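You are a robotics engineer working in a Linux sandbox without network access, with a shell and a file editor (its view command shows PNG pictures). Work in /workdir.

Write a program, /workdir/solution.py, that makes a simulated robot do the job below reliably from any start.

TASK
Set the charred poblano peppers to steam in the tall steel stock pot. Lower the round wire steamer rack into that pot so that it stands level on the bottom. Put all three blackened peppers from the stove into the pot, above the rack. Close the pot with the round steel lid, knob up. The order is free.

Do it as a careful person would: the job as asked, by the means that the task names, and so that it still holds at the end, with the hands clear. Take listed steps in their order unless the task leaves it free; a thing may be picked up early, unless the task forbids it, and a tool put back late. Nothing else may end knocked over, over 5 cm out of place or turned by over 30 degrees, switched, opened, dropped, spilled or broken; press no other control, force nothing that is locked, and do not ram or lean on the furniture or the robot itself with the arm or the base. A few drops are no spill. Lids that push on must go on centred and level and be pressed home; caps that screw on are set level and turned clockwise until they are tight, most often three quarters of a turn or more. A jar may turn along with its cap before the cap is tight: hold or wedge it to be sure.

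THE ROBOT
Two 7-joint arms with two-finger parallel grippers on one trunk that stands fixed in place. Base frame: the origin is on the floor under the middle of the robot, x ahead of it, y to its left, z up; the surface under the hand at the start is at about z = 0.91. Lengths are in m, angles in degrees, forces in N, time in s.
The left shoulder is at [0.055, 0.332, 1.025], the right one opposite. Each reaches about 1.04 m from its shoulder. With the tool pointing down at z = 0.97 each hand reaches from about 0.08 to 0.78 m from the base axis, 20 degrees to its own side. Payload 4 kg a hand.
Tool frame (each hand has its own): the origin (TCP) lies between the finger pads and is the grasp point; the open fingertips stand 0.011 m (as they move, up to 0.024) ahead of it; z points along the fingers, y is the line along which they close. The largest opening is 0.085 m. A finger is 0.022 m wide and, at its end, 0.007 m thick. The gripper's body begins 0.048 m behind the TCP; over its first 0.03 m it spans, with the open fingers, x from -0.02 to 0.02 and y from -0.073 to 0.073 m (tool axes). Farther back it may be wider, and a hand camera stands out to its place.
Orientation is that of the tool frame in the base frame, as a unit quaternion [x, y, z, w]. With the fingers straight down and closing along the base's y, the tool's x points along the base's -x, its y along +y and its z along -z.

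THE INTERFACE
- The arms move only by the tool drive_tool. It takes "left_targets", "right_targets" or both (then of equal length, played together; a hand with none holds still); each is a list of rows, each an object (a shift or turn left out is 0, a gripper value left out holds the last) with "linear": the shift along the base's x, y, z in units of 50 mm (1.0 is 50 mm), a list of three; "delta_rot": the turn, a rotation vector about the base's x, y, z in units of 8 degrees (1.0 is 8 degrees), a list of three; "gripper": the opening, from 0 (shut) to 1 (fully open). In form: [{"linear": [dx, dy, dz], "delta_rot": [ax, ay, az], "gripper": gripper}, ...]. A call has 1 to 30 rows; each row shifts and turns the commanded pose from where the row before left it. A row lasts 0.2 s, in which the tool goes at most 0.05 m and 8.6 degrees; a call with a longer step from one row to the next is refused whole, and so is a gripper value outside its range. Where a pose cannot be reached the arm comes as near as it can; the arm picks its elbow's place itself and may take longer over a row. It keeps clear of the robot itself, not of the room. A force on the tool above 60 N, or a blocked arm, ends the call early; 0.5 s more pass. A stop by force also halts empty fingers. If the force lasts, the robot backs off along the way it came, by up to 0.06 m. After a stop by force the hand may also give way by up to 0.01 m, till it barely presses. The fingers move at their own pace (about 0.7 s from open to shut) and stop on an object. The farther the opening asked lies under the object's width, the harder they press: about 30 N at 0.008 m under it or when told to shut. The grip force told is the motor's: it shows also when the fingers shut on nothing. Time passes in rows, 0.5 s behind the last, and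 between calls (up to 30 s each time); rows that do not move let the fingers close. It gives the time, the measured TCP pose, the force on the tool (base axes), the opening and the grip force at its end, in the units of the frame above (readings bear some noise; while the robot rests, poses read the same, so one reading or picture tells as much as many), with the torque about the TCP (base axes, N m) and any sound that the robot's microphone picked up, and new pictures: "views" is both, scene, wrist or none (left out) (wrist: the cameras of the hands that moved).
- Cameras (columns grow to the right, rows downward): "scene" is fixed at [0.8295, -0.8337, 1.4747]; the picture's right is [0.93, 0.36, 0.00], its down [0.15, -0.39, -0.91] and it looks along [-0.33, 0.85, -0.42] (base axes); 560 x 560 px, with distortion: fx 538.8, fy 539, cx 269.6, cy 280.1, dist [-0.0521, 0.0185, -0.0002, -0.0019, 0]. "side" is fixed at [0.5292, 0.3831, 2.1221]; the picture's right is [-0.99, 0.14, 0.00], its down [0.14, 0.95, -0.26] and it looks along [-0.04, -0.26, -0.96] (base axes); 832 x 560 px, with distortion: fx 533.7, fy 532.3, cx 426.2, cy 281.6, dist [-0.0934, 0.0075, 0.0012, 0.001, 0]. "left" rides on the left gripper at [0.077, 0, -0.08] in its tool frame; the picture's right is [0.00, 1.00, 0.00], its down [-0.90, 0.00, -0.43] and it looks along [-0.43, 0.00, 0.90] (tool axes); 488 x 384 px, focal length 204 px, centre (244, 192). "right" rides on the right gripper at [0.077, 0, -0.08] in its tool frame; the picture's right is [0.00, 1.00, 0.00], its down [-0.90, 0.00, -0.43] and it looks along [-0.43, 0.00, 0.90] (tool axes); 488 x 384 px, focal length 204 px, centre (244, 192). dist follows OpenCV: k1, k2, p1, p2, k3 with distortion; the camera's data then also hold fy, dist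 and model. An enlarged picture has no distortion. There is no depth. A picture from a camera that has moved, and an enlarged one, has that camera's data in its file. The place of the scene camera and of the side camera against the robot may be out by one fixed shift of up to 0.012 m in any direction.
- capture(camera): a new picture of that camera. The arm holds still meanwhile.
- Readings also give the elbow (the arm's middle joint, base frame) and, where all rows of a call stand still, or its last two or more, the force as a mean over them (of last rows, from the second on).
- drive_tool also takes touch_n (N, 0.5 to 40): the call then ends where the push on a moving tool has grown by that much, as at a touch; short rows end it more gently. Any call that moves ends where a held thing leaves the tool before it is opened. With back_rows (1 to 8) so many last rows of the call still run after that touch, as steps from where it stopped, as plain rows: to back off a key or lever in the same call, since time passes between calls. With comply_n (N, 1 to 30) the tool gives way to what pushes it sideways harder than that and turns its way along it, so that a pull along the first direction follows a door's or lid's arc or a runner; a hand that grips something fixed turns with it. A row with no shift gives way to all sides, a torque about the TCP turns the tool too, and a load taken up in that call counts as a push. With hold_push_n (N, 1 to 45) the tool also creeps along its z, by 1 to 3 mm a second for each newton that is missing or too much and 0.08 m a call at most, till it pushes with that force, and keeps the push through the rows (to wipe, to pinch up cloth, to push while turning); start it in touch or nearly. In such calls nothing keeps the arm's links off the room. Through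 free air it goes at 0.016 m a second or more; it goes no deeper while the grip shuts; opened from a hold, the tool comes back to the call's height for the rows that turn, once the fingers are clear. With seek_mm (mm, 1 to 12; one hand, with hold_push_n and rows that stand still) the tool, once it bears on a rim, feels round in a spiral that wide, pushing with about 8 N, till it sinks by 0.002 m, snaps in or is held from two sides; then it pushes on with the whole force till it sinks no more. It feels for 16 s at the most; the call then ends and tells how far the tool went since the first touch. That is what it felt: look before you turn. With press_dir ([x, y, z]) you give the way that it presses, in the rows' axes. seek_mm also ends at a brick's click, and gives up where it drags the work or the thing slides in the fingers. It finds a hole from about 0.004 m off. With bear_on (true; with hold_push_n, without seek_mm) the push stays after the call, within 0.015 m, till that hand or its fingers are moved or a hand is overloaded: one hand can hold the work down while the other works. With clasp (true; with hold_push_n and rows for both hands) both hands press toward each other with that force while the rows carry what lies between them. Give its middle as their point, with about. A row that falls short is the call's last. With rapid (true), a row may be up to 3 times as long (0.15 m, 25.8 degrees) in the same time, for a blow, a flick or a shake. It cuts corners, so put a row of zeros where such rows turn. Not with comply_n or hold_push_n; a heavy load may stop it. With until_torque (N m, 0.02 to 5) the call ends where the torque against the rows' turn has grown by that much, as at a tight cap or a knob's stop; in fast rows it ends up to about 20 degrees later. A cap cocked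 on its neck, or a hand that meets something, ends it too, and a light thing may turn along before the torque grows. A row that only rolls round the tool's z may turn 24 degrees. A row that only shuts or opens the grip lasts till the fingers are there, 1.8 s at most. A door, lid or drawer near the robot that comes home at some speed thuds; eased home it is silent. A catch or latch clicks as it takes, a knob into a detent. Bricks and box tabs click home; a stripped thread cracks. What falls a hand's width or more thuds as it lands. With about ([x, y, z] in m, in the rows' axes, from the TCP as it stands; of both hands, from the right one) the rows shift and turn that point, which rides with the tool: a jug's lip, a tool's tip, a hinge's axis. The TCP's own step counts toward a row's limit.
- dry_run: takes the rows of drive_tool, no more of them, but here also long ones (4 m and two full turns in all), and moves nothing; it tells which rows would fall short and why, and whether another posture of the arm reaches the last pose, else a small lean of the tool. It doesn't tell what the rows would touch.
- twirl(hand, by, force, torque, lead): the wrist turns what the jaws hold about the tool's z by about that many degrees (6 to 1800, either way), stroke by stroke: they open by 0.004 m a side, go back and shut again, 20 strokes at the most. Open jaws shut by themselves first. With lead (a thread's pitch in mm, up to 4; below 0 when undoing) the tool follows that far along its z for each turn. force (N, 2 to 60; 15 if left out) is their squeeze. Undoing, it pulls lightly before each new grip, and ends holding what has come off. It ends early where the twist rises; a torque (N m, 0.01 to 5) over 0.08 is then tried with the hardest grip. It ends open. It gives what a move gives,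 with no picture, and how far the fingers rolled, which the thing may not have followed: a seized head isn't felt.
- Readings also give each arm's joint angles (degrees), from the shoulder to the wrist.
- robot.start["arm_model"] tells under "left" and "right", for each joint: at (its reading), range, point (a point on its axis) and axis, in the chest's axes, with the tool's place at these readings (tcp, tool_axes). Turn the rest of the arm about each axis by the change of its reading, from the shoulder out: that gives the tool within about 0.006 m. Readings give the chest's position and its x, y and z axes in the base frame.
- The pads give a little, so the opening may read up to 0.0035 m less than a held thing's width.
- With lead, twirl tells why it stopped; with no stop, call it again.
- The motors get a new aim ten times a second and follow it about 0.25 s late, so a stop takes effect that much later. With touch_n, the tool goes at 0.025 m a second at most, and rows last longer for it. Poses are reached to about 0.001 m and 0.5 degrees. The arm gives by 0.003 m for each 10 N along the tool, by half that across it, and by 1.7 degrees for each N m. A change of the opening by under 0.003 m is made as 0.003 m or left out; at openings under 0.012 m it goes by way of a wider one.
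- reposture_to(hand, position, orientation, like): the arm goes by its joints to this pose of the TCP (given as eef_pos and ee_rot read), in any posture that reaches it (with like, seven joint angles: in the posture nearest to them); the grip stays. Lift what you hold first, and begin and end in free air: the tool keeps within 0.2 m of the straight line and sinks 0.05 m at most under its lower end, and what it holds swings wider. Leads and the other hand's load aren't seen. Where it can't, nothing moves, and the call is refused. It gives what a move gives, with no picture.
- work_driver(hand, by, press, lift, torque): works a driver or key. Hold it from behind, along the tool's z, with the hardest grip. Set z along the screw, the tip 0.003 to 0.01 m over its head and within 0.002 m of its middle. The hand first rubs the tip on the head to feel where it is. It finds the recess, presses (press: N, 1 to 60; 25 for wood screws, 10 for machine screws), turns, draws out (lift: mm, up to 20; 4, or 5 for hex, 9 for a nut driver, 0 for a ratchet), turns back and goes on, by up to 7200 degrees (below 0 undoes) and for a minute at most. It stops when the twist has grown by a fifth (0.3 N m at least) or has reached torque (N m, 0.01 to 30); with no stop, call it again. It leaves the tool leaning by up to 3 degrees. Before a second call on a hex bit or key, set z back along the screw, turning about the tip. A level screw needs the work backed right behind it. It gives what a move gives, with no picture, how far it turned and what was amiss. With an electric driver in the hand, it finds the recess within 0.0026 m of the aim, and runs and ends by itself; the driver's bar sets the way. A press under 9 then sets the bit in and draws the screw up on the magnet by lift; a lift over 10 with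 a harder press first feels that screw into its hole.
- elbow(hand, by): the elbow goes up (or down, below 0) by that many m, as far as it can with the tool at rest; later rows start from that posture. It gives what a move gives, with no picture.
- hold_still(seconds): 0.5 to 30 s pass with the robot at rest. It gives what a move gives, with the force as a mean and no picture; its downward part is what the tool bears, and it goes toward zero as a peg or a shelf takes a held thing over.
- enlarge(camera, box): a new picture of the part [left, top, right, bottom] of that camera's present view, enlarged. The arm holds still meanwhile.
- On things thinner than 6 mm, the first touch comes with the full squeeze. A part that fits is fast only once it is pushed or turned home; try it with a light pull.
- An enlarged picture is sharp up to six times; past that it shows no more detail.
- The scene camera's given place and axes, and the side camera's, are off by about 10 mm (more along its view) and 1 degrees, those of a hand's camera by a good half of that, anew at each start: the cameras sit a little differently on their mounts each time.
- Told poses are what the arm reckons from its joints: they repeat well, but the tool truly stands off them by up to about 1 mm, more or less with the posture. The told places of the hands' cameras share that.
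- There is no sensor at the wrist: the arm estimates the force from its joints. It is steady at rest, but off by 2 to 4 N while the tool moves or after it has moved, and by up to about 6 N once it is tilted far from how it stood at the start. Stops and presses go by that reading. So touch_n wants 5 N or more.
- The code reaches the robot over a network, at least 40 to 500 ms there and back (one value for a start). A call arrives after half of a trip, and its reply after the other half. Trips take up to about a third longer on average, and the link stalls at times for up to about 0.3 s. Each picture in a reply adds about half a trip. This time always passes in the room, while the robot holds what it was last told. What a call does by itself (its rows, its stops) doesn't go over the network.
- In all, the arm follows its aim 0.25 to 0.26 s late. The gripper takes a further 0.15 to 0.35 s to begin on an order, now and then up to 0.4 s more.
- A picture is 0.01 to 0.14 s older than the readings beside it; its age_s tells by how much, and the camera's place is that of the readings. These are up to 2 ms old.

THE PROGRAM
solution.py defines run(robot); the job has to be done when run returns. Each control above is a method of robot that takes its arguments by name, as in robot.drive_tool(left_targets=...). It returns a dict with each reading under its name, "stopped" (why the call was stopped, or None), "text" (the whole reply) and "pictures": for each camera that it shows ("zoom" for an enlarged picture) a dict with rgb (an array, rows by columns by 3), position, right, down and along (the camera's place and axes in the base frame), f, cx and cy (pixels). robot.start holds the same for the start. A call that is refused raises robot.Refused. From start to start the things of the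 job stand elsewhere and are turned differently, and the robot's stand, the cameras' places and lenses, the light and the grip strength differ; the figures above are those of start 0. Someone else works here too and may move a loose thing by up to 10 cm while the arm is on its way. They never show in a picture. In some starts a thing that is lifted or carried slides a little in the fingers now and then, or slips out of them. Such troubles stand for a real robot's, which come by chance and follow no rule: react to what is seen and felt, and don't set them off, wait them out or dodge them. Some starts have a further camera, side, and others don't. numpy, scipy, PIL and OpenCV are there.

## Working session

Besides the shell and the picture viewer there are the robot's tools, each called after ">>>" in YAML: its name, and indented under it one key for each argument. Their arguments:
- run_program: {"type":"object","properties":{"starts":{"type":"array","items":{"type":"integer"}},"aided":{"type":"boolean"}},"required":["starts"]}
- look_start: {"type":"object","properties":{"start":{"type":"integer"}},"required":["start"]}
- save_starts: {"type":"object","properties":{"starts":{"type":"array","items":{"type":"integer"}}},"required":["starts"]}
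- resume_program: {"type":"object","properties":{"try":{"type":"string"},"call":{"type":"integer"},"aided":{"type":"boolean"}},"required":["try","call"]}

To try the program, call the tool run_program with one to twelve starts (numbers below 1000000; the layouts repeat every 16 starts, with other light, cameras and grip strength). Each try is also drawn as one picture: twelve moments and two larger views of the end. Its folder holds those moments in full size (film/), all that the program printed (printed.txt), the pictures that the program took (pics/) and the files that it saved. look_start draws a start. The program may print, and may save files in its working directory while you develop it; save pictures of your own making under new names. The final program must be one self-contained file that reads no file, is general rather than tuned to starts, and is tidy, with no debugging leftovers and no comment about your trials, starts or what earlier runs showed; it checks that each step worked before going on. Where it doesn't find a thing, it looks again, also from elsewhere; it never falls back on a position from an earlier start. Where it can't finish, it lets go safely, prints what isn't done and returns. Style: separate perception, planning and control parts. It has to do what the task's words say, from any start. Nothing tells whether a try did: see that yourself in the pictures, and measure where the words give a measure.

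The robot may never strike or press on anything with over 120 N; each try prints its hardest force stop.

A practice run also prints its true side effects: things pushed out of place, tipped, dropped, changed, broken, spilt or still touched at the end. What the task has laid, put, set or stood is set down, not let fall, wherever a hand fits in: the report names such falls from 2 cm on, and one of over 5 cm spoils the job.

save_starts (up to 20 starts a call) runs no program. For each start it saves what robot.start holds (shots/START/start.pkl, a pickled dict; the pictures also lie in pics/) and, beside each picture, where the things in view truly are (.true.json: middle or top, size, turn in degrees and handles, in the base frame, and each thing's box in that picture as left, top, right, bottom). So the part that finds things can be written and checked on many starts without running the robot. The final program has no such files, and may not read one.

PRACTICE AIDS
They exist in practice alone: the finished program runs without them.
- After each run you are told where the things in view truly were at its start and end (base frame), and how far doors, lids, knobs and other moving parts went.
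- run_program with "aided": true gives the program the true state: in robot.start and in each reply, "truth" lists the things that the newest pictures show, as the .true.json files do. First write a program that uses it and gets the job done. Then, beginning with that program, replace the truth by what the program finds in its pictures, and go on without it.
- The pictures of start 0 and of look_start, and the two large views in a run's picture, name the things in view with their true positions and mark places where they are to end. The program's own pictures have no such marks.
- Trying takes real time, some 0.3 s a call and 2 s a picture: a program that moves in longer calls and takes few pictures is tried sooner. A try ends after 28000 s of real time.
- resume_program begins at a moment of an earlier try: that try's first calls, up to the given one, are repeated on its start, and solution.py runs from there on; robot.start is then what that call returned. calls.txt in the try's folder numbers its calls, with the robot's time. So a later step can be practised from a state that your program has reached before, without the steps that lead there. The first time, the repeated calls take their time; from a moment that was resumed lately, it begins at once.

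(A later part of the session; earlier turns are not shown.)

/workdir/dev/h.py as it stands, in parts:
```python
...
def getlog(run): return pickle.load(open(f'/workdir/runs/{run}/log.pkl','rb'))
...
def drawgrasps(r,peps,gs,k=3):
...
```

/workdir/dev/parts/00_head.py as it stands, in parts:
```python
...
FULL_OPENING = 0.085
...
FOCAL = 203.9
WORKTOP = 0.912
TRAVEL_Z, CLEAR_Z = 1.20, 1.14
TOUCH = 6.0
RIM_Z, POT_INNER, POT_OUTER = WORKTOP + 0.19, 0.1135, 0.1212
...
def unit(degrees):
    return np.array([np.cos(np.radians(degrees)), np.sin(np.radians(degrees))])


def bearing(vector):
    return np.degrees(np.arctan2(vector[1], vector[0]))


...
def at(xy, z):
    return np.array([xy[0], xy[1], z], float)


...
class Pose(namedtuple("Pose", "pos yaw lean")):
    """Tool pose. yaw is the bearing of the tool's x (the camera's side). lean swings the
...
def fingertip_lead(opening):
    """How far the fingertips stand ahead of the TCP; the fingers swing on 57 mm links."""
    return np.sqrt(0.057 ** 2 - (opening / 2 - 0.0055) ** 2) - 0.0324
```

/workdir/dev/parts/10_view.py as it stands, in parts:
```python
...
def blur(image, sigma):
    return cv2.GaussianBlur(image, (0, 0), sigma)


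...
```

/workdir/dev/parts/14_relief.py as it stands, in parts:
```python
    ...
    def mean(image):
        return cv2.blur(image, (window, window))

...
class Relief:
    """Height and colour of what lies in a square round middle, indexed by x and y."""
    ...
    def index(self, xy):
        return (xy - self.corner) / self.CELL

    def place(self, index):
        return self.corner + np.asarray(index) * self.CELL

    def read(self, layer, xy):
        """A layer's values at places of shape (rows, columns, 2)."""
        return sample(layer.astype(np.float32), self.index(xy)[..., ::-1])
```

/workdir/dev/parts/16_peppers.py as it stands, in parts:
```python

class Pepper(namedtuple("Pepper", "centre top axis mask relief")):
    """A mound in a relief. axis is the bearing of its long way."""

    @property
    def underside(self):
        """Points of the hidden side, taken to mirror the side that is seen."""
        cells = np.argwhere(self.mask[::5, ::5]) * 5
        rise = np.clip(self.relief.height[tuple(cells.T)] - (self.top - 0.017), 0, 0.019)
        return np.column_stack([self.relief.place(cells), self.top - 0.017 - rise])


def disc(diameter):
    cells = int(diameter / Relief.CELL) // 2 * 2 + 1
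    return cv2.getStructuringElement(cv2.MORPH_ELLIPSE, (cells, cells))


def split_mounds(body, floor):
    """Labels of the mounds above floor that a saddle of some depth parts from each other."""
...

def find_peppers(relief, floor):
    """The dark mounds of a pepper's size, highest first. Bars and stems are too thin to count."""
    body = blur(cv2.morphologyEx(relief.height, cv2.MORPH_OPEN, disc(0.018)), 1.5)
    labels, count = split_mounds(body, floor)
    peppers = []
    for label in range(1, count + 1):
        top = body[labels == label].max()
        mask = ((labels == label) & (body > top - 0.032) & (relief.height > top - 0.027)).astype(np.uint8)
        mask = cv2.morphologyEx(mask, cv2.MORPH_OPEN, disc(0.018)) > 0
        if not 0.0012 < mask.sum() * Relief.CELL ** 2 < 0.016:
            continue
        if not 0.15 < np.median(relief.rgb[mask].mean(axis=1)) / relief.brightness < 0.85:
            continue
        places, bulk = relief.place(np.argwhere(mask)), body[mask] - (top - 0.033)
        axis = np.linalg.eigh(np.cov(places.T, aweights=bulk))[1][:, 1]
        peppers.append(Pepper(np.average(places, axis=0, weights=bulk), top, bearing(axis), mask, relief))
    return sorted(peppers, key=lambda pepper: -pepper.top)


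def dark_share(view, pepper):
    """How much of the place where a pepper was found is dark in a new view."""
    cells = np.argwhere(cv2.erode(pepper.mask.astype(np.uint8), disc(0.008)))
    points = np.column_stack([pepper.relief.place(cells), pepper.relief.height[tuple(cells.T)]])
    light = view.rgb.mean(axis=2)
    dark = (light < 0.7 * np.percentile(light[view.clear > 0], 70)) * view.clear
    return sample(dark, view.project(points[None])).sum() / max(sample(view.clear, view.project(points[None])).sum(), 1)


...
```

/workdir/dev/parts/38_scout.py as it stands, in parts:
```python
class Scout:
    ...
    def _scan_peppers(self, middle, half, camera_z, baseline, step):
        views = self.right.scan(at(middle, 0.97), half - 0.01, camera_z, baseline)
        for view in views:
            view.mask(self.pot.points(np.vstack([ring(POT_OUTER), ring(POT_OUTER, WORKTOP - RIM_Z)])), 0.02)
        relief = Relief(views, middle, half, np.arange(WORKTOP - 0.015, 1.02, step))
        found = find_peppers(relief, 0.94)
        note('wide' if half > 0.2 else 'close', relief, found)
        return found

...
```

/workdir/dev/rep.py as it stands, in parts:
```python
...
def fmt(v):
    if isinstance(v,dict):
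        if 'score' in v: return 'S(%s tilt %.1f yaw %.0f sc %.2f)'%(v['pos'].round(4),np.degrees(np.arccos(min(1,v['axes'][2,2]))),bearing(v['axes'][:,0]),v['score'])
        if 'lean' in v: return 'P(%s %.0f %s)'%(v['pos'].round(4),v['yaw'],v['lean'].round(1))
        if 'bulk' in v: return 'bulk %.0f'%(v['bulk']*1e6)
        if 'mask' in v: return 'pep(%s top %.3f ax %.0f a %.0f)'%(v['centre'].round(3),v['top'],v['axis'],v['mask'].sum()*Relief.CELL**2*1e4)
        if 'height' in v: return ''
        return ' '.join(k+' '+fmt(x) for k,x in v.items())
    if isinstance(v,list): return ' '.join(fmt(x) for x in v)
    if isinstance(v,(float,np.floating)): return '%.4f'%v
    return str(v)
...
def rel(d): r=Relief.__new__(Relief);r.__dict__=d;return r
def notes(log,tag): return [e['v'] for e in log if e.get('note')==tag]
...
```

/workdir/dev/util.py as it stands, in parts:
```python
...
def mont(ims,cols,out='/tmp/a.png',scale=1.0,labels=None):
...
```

View /tmp/a.png

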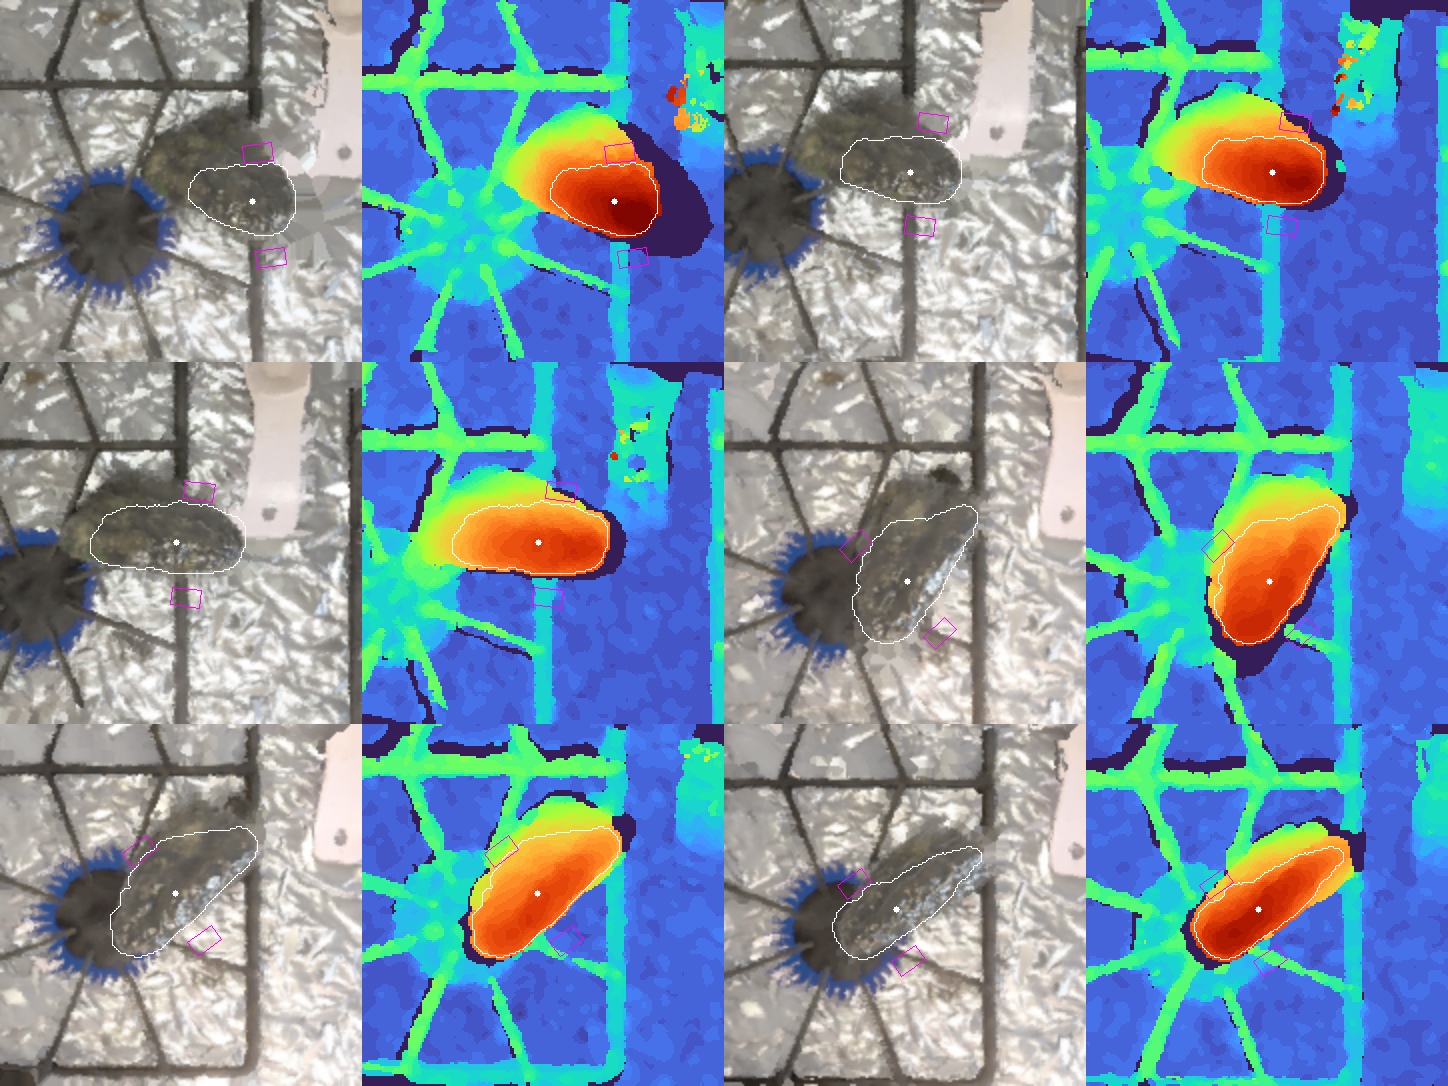

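```bash
cd /workdir/dev; cat > t13.py <<'E'
from rep import *
import collections
for run in sorted(os.listdir('../runs')):
    if not run.startswith(('006','007','009')): continue
    log=getlog(run);L=[];Rr=[];keys=set();snd=[]
    for e in log:
        if 'reply' not in e: continue
        r=e['reply']
        if 'left_grasp_force' in r: L.append(r['left_grasp_force']);Rr.append(r['right_grasp_force'])
        keys|=set(r)
        for t in r.get('truth') or []:
            if t['name'].startswith('charred'): keys|={'T:'+k for k in t}
        if 'sound' in r['text'] or 'heard' in r['text']: snd.append((e['n'],[l for l in r['text'].split('\n') if 'sound' in l or 'heard' in l]))
    print(run,max(L),max(Rr),snd[:5])
print(keys)
log=getlog('007_start5')
print([(e['n'],e['reply']['right_grasp_force'],e['reply']['right_gripper_width']) for e in log if 'reply' in e and e['reply'].get('right_grasp_force',0)>5])
E
python t13.py; cat ../runs/008_start5/solution.py | tail -50
```

```text
006_start0 30.3 30.1 []
006_start12 28.0 27.8 []
006_start5 0.2 0.2 []
007_start0 30.2 29.9 []
007_start12 28.0 27.5 []
007_start5 41.9 37.7 []
009_start17 33.1 18.5 []
009_start18 40.4 26.1 [(59, ['heard: thud'])]
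009_start19 44.3 22.8 []
009_start20 34.4 24.1 [(59, ['heard: thud'])]
009_start21 39.7 30.8 []
009_start22 34.0 23.5 []
{'2.43 times; it has an f, cx and cy of its own', '2.12 times; it has an f, cx and cy of its own', 'stopped', 'stopped in row 11 (left hand)', '2.03 times; it has an f, cx and cy of its own', 'T:yaw', 'text', 'left_grasp_force', 'right_eef_pos', '2.01 times; it has an f, cx and cy of its own', '1.99 times; it has an f, cx and cy of its own', 'taken', 'T:name', 'left_ee_rot', 'chest axes', '1.36 times; it has an f, cx and cy of its own', 'chest position', 'stopped in row 10 (right hand)', 'right_mean force', '1.38 times; it has an f, cx and cy of its own', '1.34 times; it has an f, cx and cy of its own', 'stopped in row 1 (right hand)', '1.93 times; it has an f, cx and cy of its own', 'clock', 'left_joint angles', '1.44 times; it has an f, cx and cy of its own', 'right_force', 'right_ee_rot', "left joints allow a turn about the tool's z of", '1.39 times; it has an f, cx and cy of its own', '1.45 times; it has an f, cx and cy of its own', 'T:size', 'right_gripper_width', '1.94 times; it has an f, cx and cy of its own', 'left_gripper_width', '1.37 times; it has an f, cx and cy of its own', '2.10 times; it has an f, cx and cy of its own', 'left_eef_pos', 'T:foot_top_z', '1.51 times; it has an f, cx and cy of its own', 'stopped in row 13 (left hand)', '1.54 times; it has an f, cx and cy of its own', '2.00 times; it has an f, cx and cy of its own', 'right_grasp_force', 'stopped in row 9 (right hand)', 'right_joint angles', 'left_ft_torque', '2.02 times; it has an f, cx and cy of its own', 'truth', 'left_mean force', '1.95 times; it has an f, cx and cy of its own', '1.49 times; it has an f, cx and cy of its own', 'T:centre', 'left_elbow', "right joints allow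 a turn about the tool's z of", '1.48 times; it has an f, cx and cy of its own', '2.05 times; it has an f, cx and cy of its own', '1.92 times; it has an f, cx and cy of its own', '2.11 times; it has an f, cx and cy of its own', '1.32 times; it has an f, cx and cy of its own', '1.43 times; it has an f, cx and cy of its own', 'left_force', 'T:tilt', '1.33 times; it has an f, cx and cy of its own', 'right_ft_torque', 'stopped in row 11 (right hand)', 'right_elbow'}
[(112, 37.7, 0.0372), (113, 37.2, 0.0372), (114, 36.8, 0.0372), (116, 37.1, 0.0372), (117, 37.0, 0.0372), (118, 37.2, 0.0372), (119, 36.4, 0.0372), (158, 35.5, 0.0451), (159, 35.2, 0.0451), (160, 35.1, 0.0451), (162, 35.2, 0.0451), (163, 35.3, 0.0451), (164, 35.0, 0.0451), (203, 33.8, 0.0649), (204, 33.8, 0.0645), (205, 33.9, 0.0645), (207, 33.8, 0.0645), (208, 34.1, 0.0645), (209, 34.1, 0.0645), (210, 33.4, 0.0645)]
def run(robot):
    o=0.054
    for k in range(9):
        o-=0.003 if k else 0.006
        r=robot.drive_tool(right_targets=[{"gripper":o/0.085}])
        a=r['right_gripper_width'],r['right_grasp_force'],r['clock']
        r=robot.hold_still(seconds=0.5)
        print(round(o,4),a,r['right_gripper_width'],r['right_grasp_force'])
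        if r['right_grasp_force']>27: break
```

```bash
cd /workdir/dev; python rep.py 009_start18:20:100 009_start20:20:100 009_start21:20:140 009_start18:240 | cut -c1-200
```

```text
== 009_start18
   40 inspect pot S([0.4992 0.0199 1.103 ] tilt 0.0 yaw 0 sc 0.83)
   42 inspect rack S([0.7302 0.2201 0.9497] tilt 0.0 yaw 90 sc 0.59)
   42 grasp cost 0.1600 pose P([0.7302 0.2321 0.954 ] -90 [0. 0.]) opening 0.0510 width 0.0450
   46 hover S([0.7297 0.2186 0.9487] tilt 1.8 yaw 91 sc 0.63) S([0.7302 0.2201 0.949 ] tilt 0.0 yaw 90 sc 0.59)
   48 width 0.0447 39.5000 0.0450
   49   truth rack [0.739 0.219 1.19 ] yaw -91.0 tilt 25
   50   truth rack [0.501 0.021 1.177] yaw -35.0 tilt 3
   51 in hand S([0.4989 0.0207 1.1934] tilt 1.9 yaw 145 sc 0.71) S([0.4994 0.0198 1.1956] tilt 3.0 yaw 145 sc 0.59)
   51 pot S([0.4998 0.0202 1.102 ] tilt 0.0 yaw 0 sc 0.53) S([0.4992 0.0199 1.102 ] tilt 0.0 yaw 0 sc 0.83)
   51 landing P([0.4904 0.0265 0.9606] -35 [ 3.  -1.9])
   52   truth rack [0.501 0.02  1.156] yaw -35.0 tilt 1
   53   truth rack [0.502 0.02  1.006] yaw -35.0 tilt 1
   54   truth rack [0.501 0.02  0.951] yaw -35.0 tilt 1
   55 STOP ['lower', 'put_rack'] stopped in row 11 (left hand): the force on the tool changed by as muc [0.4911 0.0273 0.9582] [ 1.1  0.8 -1.4]
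   55   truth rack [0.502 0.02  0.936] yaw -35.0 tilt 0
   55 gap -0.0024
   57   truth rack [0.501 0.023 0.971] yaw -35.0 tilt 0
   58   truth rack [0.501 0.02  1.178] yaw -35.0 tilt 1
   59   truth rack [0.505 0.013 0.936] yaw -22.0 tilt 0
   61 inspect pot S([0.4991 0.0203 1.1022] tilt 0.0 yaw 0 sc 0.83)
   62 rack in pot S([0.5012 0.0136 0.954 ] tilt 0.0 yaw 156 sc 0.52)
   65 inspect pot S([0.5003 0.0212 1.1014] tilt 0.0 yaw 0 sc 0.81)
   79 contents bulk 0
   93 wide  pep([ 0.588 -0.379] top 0.993 ax -141 a 99) pep([ 0.553 -0.294] top 0.985 ax 67 a 35) pep([ 0.612 -0.27 ] top 0.981 ax 68 a 41)
== 009_start20
   40 inspect pot S([0.5514 0.0204 1.1018] tilt 0.0 yaw 0 sc 0.76)
   42 inspect rack S([0.7178 0.3102 0.9481] tilt 0.0 yaw 71 sc 0.69)
   42 grasp cost 0.1778 pose P([0.714  0.2988 0.954 ] 71 [4. 0.]) opening 0.0510 width 0.0450
   46 hover S([0.7173 0.3116 0.9474] tilt 1.3 yaw 72 sc 0.70) S([0.7178 0.3102 0.949 ] tilt 0.0 yaw 71 sc 0.69)
   48 width 0.0448 33.5000 0.0450
   49   truth rack [0.725 0.309 1.19 ] yaw -108.0 tilt 20
   50   truth rack [0.551 0.02  1.178] yaw 148.0 tilt 3
   51 in hand S([0.5528 0.0189 1.1955] tilt 2.0 yaw -32 sc 0.65) S([0.5516 0.0202 1.1956] tilt 3.0 yaw -32 sc 0.69)
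   51 pot S([0.5515 0.0202 1.102 ] tilt 0.0 yaw 0 sc 0.55) S([0.5514 0.0204 1.102 ] tilt 0.0 yaw 0 sc 0.76)
   51 landing P([0.5401 0.0279 0.9589] -32 [ 5.  -0.3])
   52   truth rack [0.55  0.021 1.157] yaw 148.0 tilt 1
   53   truth rack [0.55  0.021 1.01 ] yaw 148.0 tilt 1
   54   truth rack [0.55  0.022 0.952] yaw 148.0 tilt 1
   55 STOP ['lower', 'put_rack'] stopped in row 12 (left hand): the force on the tool changed by as muc [0.5406 0.0276 0.9588] [0.2 2.  2.2]
   55   truth rack [0.55  0.021 0.936] yaw 148.0 tilt 0
   55 gap -0.0001
   57   truth rack [0.547 0.023 0.971] yaw 148.0 tilt 0
   58   truth rack [0.549 0.022 1.177] yaw 149.0 tilt 1
   59   truth rack [0.553 0.027 0.936] yaw 140.0 tilt 0
   61 inspect pot S([0.5511 0.0206 1.1022] tilt 0.0 yaw 0 sc 0.77)
   62 rack in pot S([0.554  0.0278 0.954 ] tilt 0.0 yaw 143 sc 0.53)
   65 inspect pot S([0.5506 0.0198 1.102 ] tilt 0.0 yaw 0 sc 0.78)
   79 contents bulk 0
   93 wide  pep([ 0.639 -0.379] top 0.989 ax -142 a 105) pep([ 0.631 -0.284] top 0.985 ax -148 a 77)
== 009_start21
   40 inspect pot S([0.515  0.0539 1.1022] tilt 0.0 yaw 0 sc 0.79)
   42 inspect rack S([0.8305 0.2704 0.9509] tilt 0.0 yaw 91 sc 0.71)
   42 grasp cost 3.0742 pose P([0.8303 0.2824 0.954 ] -89 [ 8. 16.]) opening 0.0510 width 0.0450
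   46 hover S([0.8314 0.2666 0.9489] tilt 1.2 yaw 91 sc 0.74) S([0.8305 0.2704 0.949 ] tilt 0.0 yaw 91 sc 0.71)
   48   truth rack [0.833 0.269 0.931] yaw -88.0 tilt 0
   48 width 0.0432 38.5000 0.0450
   49   truth rack [0.839 0.268 1.191] yaw -88.0 tilt 15
   50   truth rack [0.516 0.051 1.179] yaw -30.0 tilt 13
   51 in hand S([0.5294 0.05   1.189 ] tilt 73.7 yaw 150 sc 0.73) S([0.515  0.0539 1.195 ] tilt 0.0 yaw 149 sc 0.71)
   51 pot S([0.5156 0.0537 1.102 ] tilt 0.0 yaw 0 sc 0.51) S([0.515  0.0539 1.102 ] tilt 0.0 yaw 0 sc 0.79)
   51 TROUBLE [0.52 0.08 0.95] is out of reach
   55   truth rack [0.839 0.268 1.181] yaw -88.0 tilt 15
   56   truth rack [0.832 0.268 1.033] yaw -88.0 tilt 5
   57   truth rack [0.83  0.269 0.949] yaw -88.0 tilt 12
   58 STOP ['lower', 'let_go'] stopped in row 7 (left hand): the force on the tool changed by as much [0.8318 0.2827 0.9669] [ 1.  -1.5 -0.2]
   58   truth rack [0.83  0.269 0.945] yaw -88.0 tilt 12
   59   truth rack [0.834 0.27  0.931] yaw -89.0 tilt 0
   65 inspect pot S([0.5153 0.0541 1.102 ] tilt 0.0 yaw 0 sc 0.79)
   66 rack in pot S([0.5153 0.0545 0.954 ] tilt 0.0 yaw 10 sc 0.37)
   68 inspect rack S([0.8346 0.2697 0.9512] tilt 0.0 yaw 91 sc 0.72)
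   68 grasp cost 3.6743 pose P([0.8344 0.2817 0.954 ] -89 [ 8. 17.]) opening 0.0510 width 0.0450
   72 hover S([0.8346 0.267  0.9494] tilt 0.6 yaw 91 sc 0.73) S([0.8346 0.2697 0.949 ] tilt 0.0 yaw 91 sc 0.72)
   74 width 0.0432 38.1000 0.0450
   75   truth rack [0.84  0.268 1.191] yaw -87.0 tilt 18
   76   truth rack [0.515 0.052 1.179] yaw -30.0 tilt 10
   77 in hand S([0.5164 0.0539 1.1951] tilt 9.1 yaw 150 sc 0.55) S([0.5153 0.0541 1.195 ] tilt 0.0 yaw 149 sc 0.72)
   77 pot S([0.5154 0.0538 1.102 ] tilt 0.0 yaw 0 sc 0.49) S([0.5153 0.0541 1.102 ] tilt 0.0 yaw 0 sc 0.79)
   78   truth rack [0.523 0.049 1.179] yaw 69.0 tilt 31
   79 in hand S([0.5158 0.0535 1.1928] tilt 30.5 yaw -111 sc 0.61) S([0.5181 0.0521 1.1936] tilt 30.2 yaw -111 sc 0.55)
   79 pot S([0.5146 0.055  1.102 ] tilt 0.0 yaw 0 sc 0.58) S([0.5154 0.0538 1.102 ] tilt 0.0 yaw 0 sc 0.49)
   79 landing P([0.5137 0.041  0.9585] 69 [ 5.5 23.5])
   80   truth rack [0.524 0.049 1.158] yaw 69.0 tilt 29
   81   truth rack [0.518 0.053 1.011] yaw 70.0 tilt 11
   82   truth rack [0.517 0.054 0.952] yaw 71.0 tilt 5
   83 STOP ['lower', 'put_rack'] stopped in row 10 (left hand): the force on the tool changed by as muc [0.5116 0.0409 0.9613] [ 1.7 -3.4  0.7]
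   83   truth rack [0.516 0.054 0.941] yaw 71.0 tilt 4
   83 gap 0.0028
   84   truth rack [0.516 0.054 0.936] yaw 71.0 tilt 0
   89 inspect pot S([0.5149 0.0541 1.102 ] tilt 0.0 yaw 0 sc 0.80)
   90 rack in pot S([0.5165 0.0531 0.954 ] tilt 0.0 yaw 68 sc 0.58)
   93 inspect pot S([0.5136 0.054  1.1026] tilt 0.0 yaw 0 sc 0.75)
   107 contents bulk 0
   121 wide  pep([ 0.689 -0.329] top 0.989 ax -142 a 103) pep([ 0.653 -0.244] top 0.981 ax 67 a 40) pep([ 0.712 -0.221] top 0.981 ax 66 a 43)
   135 close  pep([ 0.689 -0.329] top 0.989 ax -143 a 105) pep([ 0.653 -0.244] top 0.985 ax 69 a 41) pep([ 0.711 -0.221] top 0.982 ax 69 a 43)
   135 pinch cost 1.5287 pose P([ 0.6493 -0.2493  0.979 ] 64 [0. 0.]) opening 0.0520 width 0.0420
   139 dark 0.9158
== 009_start18
   248 contents bulk 538
   251 inspect pot S([0.4991 0.0204 1.1018] tilt 0.0 yaw 0 sc 0.85)
   253 inspect lid S([0.4397 0.3244 0.9264] tilt 0.0 yaw 0 sc 0.57)
   253 grasp cost 0.0000 pose P([0.4397 0.3244 0.973 ] -1 [5.2 0. ]) opening 0.0700 width 0.0390
   256   truth lid [0.509 0.309 0.942] yaw -155.0 tilt 0
   257 hover S([0.4215 0.2842 0.84  ] tilt 39.6 yaw 4 sc 0.24) S([0.4397 0.3244 0.924 ] tilt 0.0 yaw 0 sc 0.57)
   257 TROUBLE the thing to take has moved
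   266 lid on pot S([0.5077 0.0208 1.0855] tilt 7.9 yaw -0 sc 0.74) 0.1290 S([0.4991 0.0204 1.102 ] tilt 0.0 yaw 0 sc 0.85)
   268 inspect pot S([0.4992 0.0202 1.1021] tilt 0.0 yaw 0 sc 0.85)
   270 inspect lid S([0.4498 0.2742 0.9164] tilt 0.0 yaw 0 sc 0.12)
   273 inspect lid S([0.5091 0.3102 0.926 ] tilt 0.0 yaw 0 sc 0.59)
   273 grasp cost 0.0000 pose P([0.5091 0.3102 0.973 ] -3 [5.5 0. ]) opening 0.0700 width 0.0390
   277 hover S([0.5096 0.31   0.9238] tilt 0.4 yaw -0 sc 0.60) S([0.5091 0.3102 0.924 ] tilt 0.0 yaw 0 sc 0.59)
   279 width 0.0403 40.4000 0.0390
   280   truth lid [0.509 0.31  1.178] yaw -155.0 tilt 0
   282   truth lid [0.499 0.02  1.179] yaw 173.0 tilt 0
   283 in hand S([0.4988 0.0192 1.1597] tilt 2.0 yaw -32 sc 0.66) S([0.4992 0.0202 1.161 ] tilt 0.0 yaw -32 sc 0.59)
   284 watcher S([0.5014 0.0216 1.102 ] tilt 0.0 yaw 0 sc 0.29) S([0.4992 0.0202 1.102 ] tilt 0.0 yaw 0 sc 0.85)
   285   truth lid [0.499 0.021 1.179] yaw 173.0 tilt 2
   286   truth lid [0.499 0.021 1.141] yaw 173.0 tilt 2
   287 STOP ['lower', 'put_lid'] stopped in row 10 (left hand): the force on the tool changed by as muc [0.4981 0.0212 1.1566] [ 4.8  0.2 -2.3]
   287   truth lid [0.499 0.021 1.127] yaw 173.0 tilt 0
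   287 gap 0.0044
   293 lid on pot S([0.4986 0.0205 1.106 ] tilt 0.7 yaw 0 sc 0.59) 0.4295 S([0.4992 0.0202 1.102 ] tilt 0.0 yaw 0 sc 0.85)
```

```bash
cd /workdir; sed -n 228,236p runs/009_start21/calls.txt | cut -c1-250; cat > solution.py <<'E'
def run(robot):
    def g(o):
        r=robot.drive_tool(right_targets=[{"gripper":o/0.085}])
        print(round(o,4),r['right_gripper_width'],r['right_grasp_force'],r['clock'],r['text'].split('\n')[0][:100])
        return r
    r=robot.drive_tool(left_targets=[{"gripper":0}]);print('left on nothing',r['left_gripper_width'],r['left_grasp_force'])
    g(0.044);g(0.038);g(0.037);g(0.036);g(0.0355);g(0.035)
    g(0.044);g(0.036);g(0.044);g(0.035);g(0.044);g(0.034);g(0.0375);g(0.034);g(0.0375);g(0.0335);
E
```

```text
228 399.0 s drive_tool
229 399.2 s capture
230 402.0 s drive_tool
231 403.3 s drive_tool
232 404.6 s drive_tool
233 406.1 s drive_tool
234 407.9 s drive_tool
235 411.4 s drive_tool
236 417.2 s drive_tool
```

>>> resume_program:
  try: "009_start21"
  call: 234

```text
start 21: the program ran to its end; ended at 433 s after 17 calls; force stops 0; side effects: chile is still touched; picture: runs/010_start21/film.png
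truly, at the start (base frame, m): steamer rack middle [0.83, 0.27, 0.931], turned -90.0 degrees; tamale pot top [0.514, 0.054, 0.917], turned -14.0 degrees; charred poblano pepper middle [0.651, -0.247, 0.968], turned 70.0 degrees; tamale pot middle [0.514, 0.054, 1.008], turned -14.0 degrees; charred poblano pepper middle [0.713, -0.215, 0.964], turned 73.0 degrees; charred poblano pepper middle [0.685, -0.334, 0.972], turned -144.0 degrees; tamale pot lid middle [0.547, 0.422, 0.942], turned 176.0 degrees; left rear burner knob middle [0.414, -0.255, 0.832], turned to 128.0 degrees (shut 0.0, open 170.0); oven dial middle [0.414, -0.45, 0.832], turned to 0.0 degrees (shut 0.0, open 270.0); burner cap middle [0.65, -0.275, 0.93], turned -90.0 degrees; left front burner knob middle [0.414, -0.145, 0.832], turned to 128.0 degrees (shut 0.0, open 170.0); right rear burner knob middle [0.414, -0.645, 0.832], turned to 128.0 degrees (shut 0.0, open 170.0); burner grate middle [0.765, -0.275, 0.93], turned -90.0 degrees; burner cap middle [0.65, -0.625, 0.93], turned -90.0 degrees
truly, at the end (base frame, m): steamer rack middle [0.516, 0.054, 0.936], turned 71.0 degrees; tamale pot top [0.514, 0.054, 0.917], turned -14.0 degrees; charred poblano pepper middle [0.648, -0.245, 0.968], turned 61.0 degrees; tamale pot middle [0.514, 0.054, 1.008], turned -14.0 degrees; charred poblano pepper middle [0.713, -0.215, 0.964], turned 73.0 degrees; charred poblano pepper middle [0.685, -0.334, 0.972], turned -144.0 degrees; tamale pot lid middle [0.547, 0.422, 0.942], turned 176.0 degrees; burner cap middle [0.65, -0.275, 0.93], turned -90.0 degrees; burner grate middle [0.765, -0.275, 0.93], turned -90.0 degrees; burner cap middle [0.88, -0.275, 0.93], turned -90.0 degrees;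 left rear burner knob middle [0.414, -0.255, 0.832], turned to 128.0 degrees (shut 0.0, open 170.0); spoon rest middle [0.803, -0.458, 0.924], turned -1.0 degrees; left front burner knob middle [0.414, -0.145, 0.832], turned to 128.0 degrees (shut 0.0, open 170.0); oven dial middle [0.414, -0.45, 0.832], turned to 0.0 degrees (shut 0.0, open 270.0); burner cap middle [0.65, -0.625, 0.93], turned -90.0 degrees; burner grate middle [0.765, -0.625, 0.93], turned -90.0 degrees
truly, parts that move: left rear burner knob turns from 0 (shut) to 170 (open) degrees: 128 at the start, 128 to 128 on the way, 128 at the end; oven dial turns from 0 (shut) to 270 (open) degrees: 0 at the start, 0 to 0 on the way, 0 at the end; left front burner knob turns from 0 (shut) to 170 (open) degrees: 128 at the start, 128 to 128 on the way, 128 at the end; right rear burner knob turns from 0 (shut) to 170 (open) degrees: 128 at the start, 128 to 128 on the way, 128 at the end; top drawer slides from 0 (shut) to 475 (open) mm: 0 at the start, 0 to 0 on the way, 0 at the end; dial turns from 0 (shut) to 355 (open) degrees: 0 at the start, 0 to 0 on the way, 0 at the end; second drawer slides from 0 (shut) to 475 (open) mm: 0 at the start, 0 to 0 on the way, 0 at the end
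left on nothing 0.0 31.2
0.044 0.0445 0.1 411.2 clock: 411.2
0.038 0.0408 13.0 412.5 clock: 412.5
0.037 0.0403 17.1 413.9 clock: 413.9
0.036 0.0403 18.5 415.2 clock: 415.2
0.0355 0.04 22.4 416.6 clock: 416.6
0.035 0.04 22.3 417.5 clock: 417.5
0.044 0.0445 0.0 418.8 clock: 418.8
0.036 0.04 20.9 420.1 clock: 420.1
0.044 0.0445 0.2 421.4 clock: 421.4
0.035 0.04 21.4 423.6 clock: 423.6
0.044 0.044 0.1 425.2 clock: 425.2
0.034 0.04 28.9 426.5 clock: 426.5
0.0375 0.0408 11.7 427.9 clock: 427.9
0.034 0.0397 22.5 429.5 clock: 429.5
0.0375 0.04 11.7 430.9 clock: 430.9
0.0335 0.0392 23.7 432.7 clock: 432.7
```

```bash
cd /workdir; cat > solution.py <<'E'
def run(robot):
    def g(o):
        r=robot.drive_tool(right_targets=[{"gripper":o/0.085}])
        print(round(o,4),r['right_gripper_width'],r['right_grasp_force'])
        return r['right_grasp_force']
    o=0.034
    while g(o)<32.5 and o>0.028: o-=0.0005
    robot.hold_still(seconds=20)
    g(0.05)
E
```

```text
(no output)
```

>>> resume_program:
  try: "009_start21"
  call: 234

```text
start 21: the program ran to its end; ended at 435 s after 6 calls; force stops 0; side effects: none; picture: runs/011_start21/film.png
truly, at the start (base frame, m): steamer rack middle [0.83, 0.27, 0.931], turned -90.0 degrees; tamale pot top [0.514, 0.054, 0.917], turned -14.0 degrees; charred poblano pepper middle [0.651, -0.247, 0.968], turned 70.0 degrees; tamale pot middle [0.514, 0.054, 1.008], turned -14.0 degrees; charred poblano pepper middle [0.713, -0.215, 0.964], turned 73.0 degrees; charred poblano pepper middle [0.685, -0.334, 0.972], turned -144.0 degrees; tamale pot lid middle [0.547, 0.422, 0.942], turned 176.0 degrees; left rear burner knob middle [0.414, -0.255, 0.832], turned to 128.0 degrees (shut 0.0, open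 170.0); oven dial middle [0.414, -0.45, 0.832], turned to 0.0 degrees (shut 0.0, open 270.0); burner cap middle [0.65, -0.275, 0.93], turned -90.0 degrees; left front burner knob middle [0.414, -0.145, 0.832], turned to 128.0 degrees (shut 0.0, open 170.0); right rear burner knob middle [0.414, -0.645, 0.832], turned to 128.0 degrees (shut 0.0, open 170.0); burner grate middle [0.765, -0.275, 0.93], turned -90.0 degrees; burner cap middle [0.65, -0.625, 0.93], turned -90.0 degrees
truly, at the end (base frame, m): steamer rack middle [0.516, 0.054, 0.936], turned 71.0 degrees; tamale pot top [0.514, 0.054, 0.917], turned -14.0 degrees; charred poblano pepper middle [0.649, -0.245, 0.968], turned 61.0 degrees; tamale pot middle [0.514, 0.054, 1.008], turned -14.0 degrees; charred poblano pepper middle [0.713, -0.214, 0.964], turned 73.0 degrees; charred poblano pepper middle [0.685, -0.334, 0.972], turned -144.0 degrees; tamale pot lid middle [0.547, 0.422, 0.942], turned 176.0 degrees; burner cap middle [0.65, -0.275, 0.93], turned -90.0 degrees; burner grate middle [0.765, -0.275, 0.93], turned -90.0 degrees; burner cap middle [0.88, -0.275, 0.93], turned -90.0 degrees; left rear burner knob middle [0.414, -0.255, 0.832], turned to 128.0 degrees (shut 0.0, open 170.0); spoon rest middle [0.803, -0.458, 0.924], turned -1.0 degrees; left front burner knob middle [0.414, -0.145, 0.832], turned to 128.0 degrees (shut 0.0, open 170.0); oven dial middle [0.414, -0.45, 0.832], turned to 0.0 degrees (shut 0.0, open 270.0); burner cap middle [0.65, -0.625, 0.93], turned -90.0 degrees; burner grate middle [0.765, -0.625, 0.93], turned -90.0 degrees
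truly, parts that move: left rear burner knob turns from 0 (shut) to 170 (open) degrees: 128 at the start, 128 to 128 on the way, 128 at the end; oven dial turns from 0 (shut) to 270 (open) degrees: 0 at the start, 0 to 0 on the way, 0 at the end; left front burner knob turns from 0 (shut) to 170 (open) degrees: 128 at the start, 128 to 128 on the way, 128 at the end; right rear burner knob turns from 0 (shut) to 170 (open) degrees: 128 at the start, 128 to 128 on the way, 128 at the end
0.034 0.04 24.0
0.0335 0.0397 29.4
0.033 0.0397 29.9
0.0325 0.0384 33.2
0.05 0.0496 0.1
```

```bash
cd /workdir/dev; python rep.py 009_start17:100:182 009_start20:100:182 | cut -c1-170 | grep -v inspect
```

```text
== 009_start17
   107 close  pep([ 0.641 -0.376] top 0.989 ax -142 a 104) pep([ 0.604 -0.291] top 0.984 ax 67 a 38) pep([ 0.663 -0.268] top 0.982 ax 69 a 44)
   107 pinch cost 1.8729 pose P([ 0.6044 -0.291   0.979 ] 57 [0. 0.]) opening 0.0520 width 0.0420
   111 dark 0.8705
   116 width 0.0408 17.5000 0.0420
   117   truth A [ 0.601 -0.297  1.199] yaw 62.0 tilt 7
   118   truth A [0.493 0.068 1.189] yaw -28.0 tilt 6
   119 pot S([0.498  0.0666 1.102 ] tilt 0.0 yaw 0 sc 0.59) S([0.498  0.0671 1.102 ] tilt 0.0 yaw 0 sc 0.76)
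   119 landing P([0.47   0.1016 0.985 ] -32 [0. 8.]) 0.0408 17.2000
   121   truth A [0.476 0.089 1.052] yaw -28.0 tilt 6
   122   truth A [0.465 0.105 1.025] yaw -28.0 tilt 6
   123   truth A [0.464 0.105 0.99 ] yaw -28.0 tilt 6
   124 STOP ['lower', 'lay_pepper'] stopped in row 12 (right hand): the force on the tool changed by as mu [0.4681 0.1012 0.9849] [-1.2  0.3  2.3]
   124   truth A [0.465 0.104 0.973] yaw -28.0 tilt 6
   124 gap -0.0001
   125   truth A [0.463 0.101 0.972] yaw -27.0 tilt 17
   144 contents bulk 68
   158 close  pep([ 0.64  -0.377] top 0.989 ax -143 a 104) pep([ 0.664 -0.268] top 0.982 ax 70 a 43)
   158 pinch cost 0.9484 pose P([ 0.6605 -0.2725  0.9712] 60 [0. 0.]) opening 0.0750 width 0.0550
   162 dark 0.8357
   166   truth B [ 0.664 -0.265  0.963] yaw 68.0 tilt 15
   168 width 0.0500 17.1000 0.0550
   169   truth B [ 0.665 -0.264  1.202] yaw 67.0 tilt 23
   170   truth B [0.497 0.069 1.192] yaw 49.0 tilt 29
   171 pot S([0.4979 0.0672 1.102 ] tilt 0.0 yaw 0 sc 0.58) S([0.498  0.0671 1.102 ] tilt 0.0 yaw 0 sc 0.77)
   171 landing P([0.4839 0.0252 0.9853] 43 [  0. -16.]) 0.0500 17.0000
   173   truth B [0.492 0.044 1.051] yaw 47.0 tilt 30
   174   truth B [0.491 0.029 1.026] yaw 47.0 tilt 30
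   175   truth B [0.491 0.029 0.99 ] yaw 47.0 tilt 30
   176 STOP ['lower', 'lay_pepper'] stopped in row 9 (right hand): the force on the tool changed by as muc [0.4819 0.0248 0.9845] [-0.5  0.1  0.6]
   176   truth B [0.49  0.029 0.977] yaw 48.0 tilt 31
   176 gap -0.0008
   177   truth B [0.497 0.021 0.974] yaw 47.0 tilt 0
== 009_start20
   107 close  pep([ 0.638 -0.38 ] top 0.989 ax -143 a 106) pep([ 0.603 -0.293] top 0.982 ax 68 a 41) pep([ 0.662 -0.27 ] top 0.979 ax 69 a 46)
   107 pinch cost 1.8651 pose P([ 0.6009 -0.2958  0.9783] 63 [0. 0.]) opening 0.0510 width 0.0410
   111 dark 0.8911
   116 width 0.0409 23.9000 0.0410
   117   truth A [ 0.601 -0.296  1.2  ] yaw 68.0 tilt 7
   118   truth A [0.548 0.026 1.191] yaw -5.0 tilt 11
   119 pot S([0.5509 0.0196 1.102 ] tilt 0.0 yaw 0 sc 0.67) S([0.5506 0.0198 1.102 ] tilt 0.0 yaw 0 sc 0.78)
   119 landing P([ 0.5579 -0.0224  0.987 ] 81 [ 0. -8.]) 0.0409 24.1000
   120   truth A [0.548 0.018 1.189] yaw 85.0 tilt 18
   121   truth A [ 0.555 -0.007  1.049] yaw 85.0 tilt 15
   122   truth A [ 0.559 -0.022  1.026] yaw 85.0 tilt 15
   123   truth A [ 0.559 -0.022  0.99 ] yaw 85.0 tilt 15
   124 STOP ['lower', 'lay_pepper'] stopped in row 11 (right hand): the force on the tool changed by as mu [ 0.5585 -0.0214  0.9857] [-0.6 -0.4  0.9]
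   124   truth A [ 0.559 -0.022  0.976] yaw 85.0 tilt 15
   124 gap -0.0013
   125   truth A [ 0.564 -0.023  0.973] yaw 87.0 tilt 0
   144 contents bulk 64
   158 close  pep([ 0.638 -0.38 ] top 0.989 ax -143 a 107) pep([ 0.663 -0.27 ] top 0.979 ax 71 a 44)
   158 pinch cost 0.5342 pose P([ 0.6603 -0.2752  0.9687] 66 [0. 0.]) opening 0.0760 width 0.0560
   162 dark 0.8868
   166   truth B [ 0.665 -0.265  0.964] yaw 72.0 tilt 11
   169 width 0.0497 23.9000 0.0560
   170   truth B [ 0.665 -0.264  1.204] yaw 71.0 tilt 19
   171   truth B [0.55  0.019 1.194] yaw 28.0 tilt 1
   172 pot S([0.5512 0.02   1.102 ] tilt 0.0 yaw 0 sc 0.61) S([0.5505 0.0199 1.102 ] tilt 0.0 yaw 0 sc 0.78)
   172 landing P([0.5092 0.02   0.9818] 21 [0. 8.]) 0.0497 21.3000
   174   truth B [0.529 0.024 1.05 ] yaw 28.0 tilt 7
   175   truth B [0.518 0.028 1.024] yaw 27.0 tilt 11
   176   truth B [0.518 0.028 0.988] yaw 27.0 tilt 11
   177 STOP ['lower', 'lay_pepper'] stopped in row 11 (right hand): the force on the tool changed by as mu [0.5083 0.0211 0.979 ] [-0.2  0.2  2. ]
   177   truth B [0.517 0.027 0.974] yaw 25.0 tilt 0
   177 gap -0.0028
```

```bash
cd /workdir/dev; cp -r parts parts_v1; python - <<'E'
p='parts/16_peppers.py';s=open(p).read()
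a=s.index('class Pepper');b=s.index('def disc')
s=s[:a]+'''class Pepper(namedtuple("Pepper", "centre axis plane mask relief")):
    """A mound in a relief. axis is the bearing of its long way, plane the one that halves it."""

    def level(self, places):
        return self.plane[0] + (places - self.centre) @ self.plane[1:]

    @property
    def underside(self):
        """Points of the hidden side, taken to mirror the side that is seen."""
        cells = np.argwhere(self.mask[::5, ::5]) * 5
        places = self.relief.place(cells)
        rise = np.clip(self.relief.height[tuple(cells.T)] - self.level(places), 0, 0.019)
        return np.column_stack([places, self.level(places) - rise])


'''+s[b:]
a=s.index('def find_peppers');b=s.index('def dark_share')
s=s[:a]+'''def find_peppers(relief):
    """The dark mounds of a pepper's size. Bars and stems are too thin to count."""
    body = blur(cv2.morphologyEx(relief.height, cv2.MORPH_OPEN, disc(0.018)), 1.5)
    labels, count = split_mounds(body, GRATE_TOP - 0.01)
    peppers = []
    for label in range(1, count + 1):
        foot = min(body[labels == label].max() - 0.027, GRATE_TOP + 0.01)
        mask = ((labels == label) & (body > foot - 0.005) & (relief.height > foot)).astype(np.uint8)
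        mask = cv2.morphologyEx(mask, cv2.MORPH_OPEN, disc(0.018)) > 0
        if not 0.0012 < mask.sum() * Relief.CELL ** 2 < 0.016:
            continue
        if not 0.15 < np.median(relief.rgb[mask].mean(axis=1)) / relief.brightness < 0.85:
            continue
        places, bulk = relief.place(np.argwhere(mask)), np.sqrt(ndimage.distance_transform_edt(mask)[mask])
        centre = np.average(places, axis=0, weights=bulk)
        axis = np.linalg.eigh(np.cov(places.T, aweights=bulk))[1][:, 1]
        plane = np.linalg.lstsq(np.insert(places - centre, 0, 1, axis=1), body[mask] - 0.009, rcond=None)[0]
        peppers.append(Pepper(centre, bearing(axis), plane, mask, relief))
    return peppers


'''+s[b:]
open(p,'w').write(s)
p='parts/00_head.py';s=open(p).read()
s=s.replace("WORKTOP = 0.912\n","WORKTOP = 0.912\nGRATE_TOP = WORKTOP + 0.038\n")
open(p,'w').write(s)
p='parts/38_scout.py';s=open(p).read()
s=s.replace("find_peppers(relief, 0.94)","find_peppers(relief)")
open(p,'w').write(s)
p='rep.py';s=open(p).read()
s=s.replace("'pep(%s top %.3f ax %.0f a %.0f)'%(v['centre'].round(3),v['top'],","'pep(%s %s ax %.0f a %.0f)'%(v['centre'].round(3),np.round(v.get('top',v.get('plane')),3),")
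open(p,'w').write(s)
E
cat > parts/22_grasp.py <<'E'


Grasp = namedtuple("Grasp", "cost pose opening width")


def pinches_at(pepper, axis, offset):
    """The pinches across a pepper at an offset along the given axis from its middle."""
    relief = pepper.relief
    along, across = np.arange(-0.011, 0.0111, 0.001), np.arange(-0.08, 0.0801, 0.001)
    middle = pepper.centre + offset * unit(axis)
    places = middle + along[:, None, None] * unit(axis) + across[:, None] * unit(axis + 90)
    height, own = relief.read(relief.height, places), relief.read(pepper.mask, places) > 0.5
    if not own.any(axis=1).all():
        return
    ridge = np.nanpercentile(np.where(own, height, np.nan), 75, axis=1, keepdims=True)
    top = np.median(ridge)
    ideal = np.clip(top - pepper.level(places[own]).min() + 0.012, 0.031, 0.049)
    for depth in np.arange(ideal, 0.0185, -0.003):
        body = own & (height > ridge - max(depth - 0.015, 0.016))
        right, left = across[body.argmax(axis=1)], across[::-1][body[:, ::-1].argmax(axis=1)]
        width, centre = left.max() - right.min(), (left.max() + right.min()) / 2
        plays = np.arange(0.003, min(0.01, (FULL_OPENING - width) / 2) + 1e-4, 0.001)
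        if len(plays) == 0:
            continue
        slopes = np.polyfit(along, np.column_stack([left, right]), 1)[0]
        out = np.abs(across - centre) - width / 2 - plays[:, None, None]
        beside = height - np.interp(out, [0.007, 0.013, 0.014, 0.018], [0, 0.006, 0.02, 0.06])
        in_the_way = np.where(own, out > 0, out > -plays[:, None, None])
        fouled = np.sum(in_the_way * np.clip(beside - (top - depth), 0, 0.015), axis=2).mean(axis=1)
        costs = (fouled / 0.01 + ((ideal - depth) / 0.006) ** 2 + ((0.01 - plays) / 0.007) ** 2
                 + (offset / 0.02) ** 2 + (centre / 0.015) ** 2
                 + (np.sum(slopes) / 0.4) ** 2 + (np.diff(slopes)[0] / 0.6) ** 2)
        pos = at(middle + centre * unit(axis + 90), top - depth + fingertip_lead(width))
        yield Grasp(costs.min(), Pose(pos, axis), width + 2 * plays[costs.argmin()], width)


def pinches(pepper):
    found = [grasp for turn in range(-20, 21, 5) for offset in np.arange(-0.045, 0.0451, 0.003)
             for grasp in pinches_at(pepper, pepper.axis + turn, offset)]
    return sorted(found, key=lambda grasp: grasp.cost)
E
cat > t12.py <<'E'
from rep import *
ims=[]
for run,ks in (('009_start17',(0,2,3,4,6)),('009_start20',(0,3,4,6)),('009_start22',(0,))):
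    log=getlog(run)
    for k in ks:
        r=rel(notes(log,'close')[k][0]);P=find_peppers(r);t=time.time();G=[pinches(p)[0] for p in P]
        for p,g in zip(P,G): print(run,k,p.centre,p.plane,'cost %.1f'%g.cost,g.pose.pos,round(g.pose.yaw),'op %.3f w %.3f tip %.3f'%(g.opening,g.width,g.pose.pos[2]-fingertip_lead(g.width)),'off %.3f'%np.linalg.norm(g.pose.pos[:2]-p.centre))
        ims.append(drawgrasps(r,P,G,2)[1])
print(time.time()-t)
mont(ims,4)
E
python t12.py
```

```text
009_start17 0 [ 0.6037 -0.2923] [0.9654 0.0376 0.0277] cost 2.3 [ 0.6023 -0.295   0.9811] 63 op 0.052 w 0.040 tip 0.958 off 0.003
009_start17 0 [ 0.6396 -0.3765] [ 0.9711  0.0337 -0.0081] cost 3.7 [ 0.6145 -0.3979  0.9699] -141 op 0.084 w 0.070 tip 0.953 off 0.033
009_start17 0 [ 0.6638 -0.2645] [ 0.9625 -0.036  -0.1466] cost 3.1 [ 0.6698 -0.2541  0.9682] 60 op 0.066 w 0.054 tip 0.948 off 0.012
009_start17 2 [ 0.6387 -0.3771] [ 0.9709  0.0502 -0.0101] cost 4.1 [ 0.6135 -0.3987  0.9687] -145 op 0.085 w 0.075 tip 0.954 off 0.033
009_start17 3 [ 0.6398 -0.4131] [ 0.983  -0.4729 -0.2579] cost 1.4 [ 0.6384 -0.4223  0.9796] 66 op 0.085 w 0.071 tip 0.964 off 0.009
009_start17 4 [ 0.6428 -0.4169] [ 0.9805 -0.418  -0.2325] cost 0.7 [ 0.6404 -0.4257  0.9786] 84 op 0.085 w 0.065 tip 0.961 off 0.009
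009_start17 6 [ 0.6456 -0.4161] [ 0.9756 -0.3256 -0.172 ] cost 1.3 [ 0.6462 -0.4319  0.9721] 74 op 0.084 w 0.064 tip 0.954 off 0.016
009_start20 0 [ 0.6019 -0.2948] [0.9638 0.0422 0.0274] cost 3.0 [ 0.6002 -0.2973  0.9792] 64 op 0.051 w 0.041 tip 0.957 off 0.003
009_start20 0 [ 0.6368 -0.3799] [ 0.9707  0.0449 -0.015 ] cost 4.0 [ 0.6081 -0.4018  0.9699] -147 op 0.084 w 0.070 tip 0.953 off 0.036
009_start20 0 [ 0.6626 -0.266 ] [ 0.9607 -0.0154 -0.1574] cost 3.1 [ 0.6676 -0.255   0.9695] 61 op 0.076 w 0.056 tip 0.950 off 0.012
009_start20 3 [ 0.6255 -0.3836] [ 0.978  -0.341  -0.1429] cost 0.9 [ 0.6204 -0.38    0.9748] 163 op 0.084 w 0.072 tip 0.959 off 0.006
009_start20 4 [ 0.6282 -0.3799] [ 0.9759 -0.3357 -0.146 ] cost 0.7 [ 0.6254 -0.3742  0.9714] 134 op 0.084 w 0.066 tip 0.954 off 0.006
009_start20 6 [ 0.6285 -0.3738] [ 0.9818 -0.4302 -0.0866] cost 0.1 [ 0.6289 -0.3735  0.9782] 130 op 0.075 w 0.055 tip 0.958 off 0.000
009_start22 0 [ 0.6023 -0.3467] [0.9649 0.0062 0.0444] cost 1.9 [ 0.5999 -0.349   0.9804] 70 op 0.053 w 0.043 tip 0.958 off 0.003
009_start22 0 [ 0.6385 -0.4294] [ 0.972   0.0267 -0.0021] cost 3.8 [ 0.6175 -0.4464  0.9704] -141 op 0.084 w 0.076 tip 0.956 off 0.027
009_start22 0 [ 0.6626 -0.3177] [ 0.9631 -0.0407 -0.1337] cost 3.1 [ 0.6685 -0.3039  0.9696] 61 op 0.063 w 0.053 tip 0.949 off 0.015
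1.5099434852600098
```

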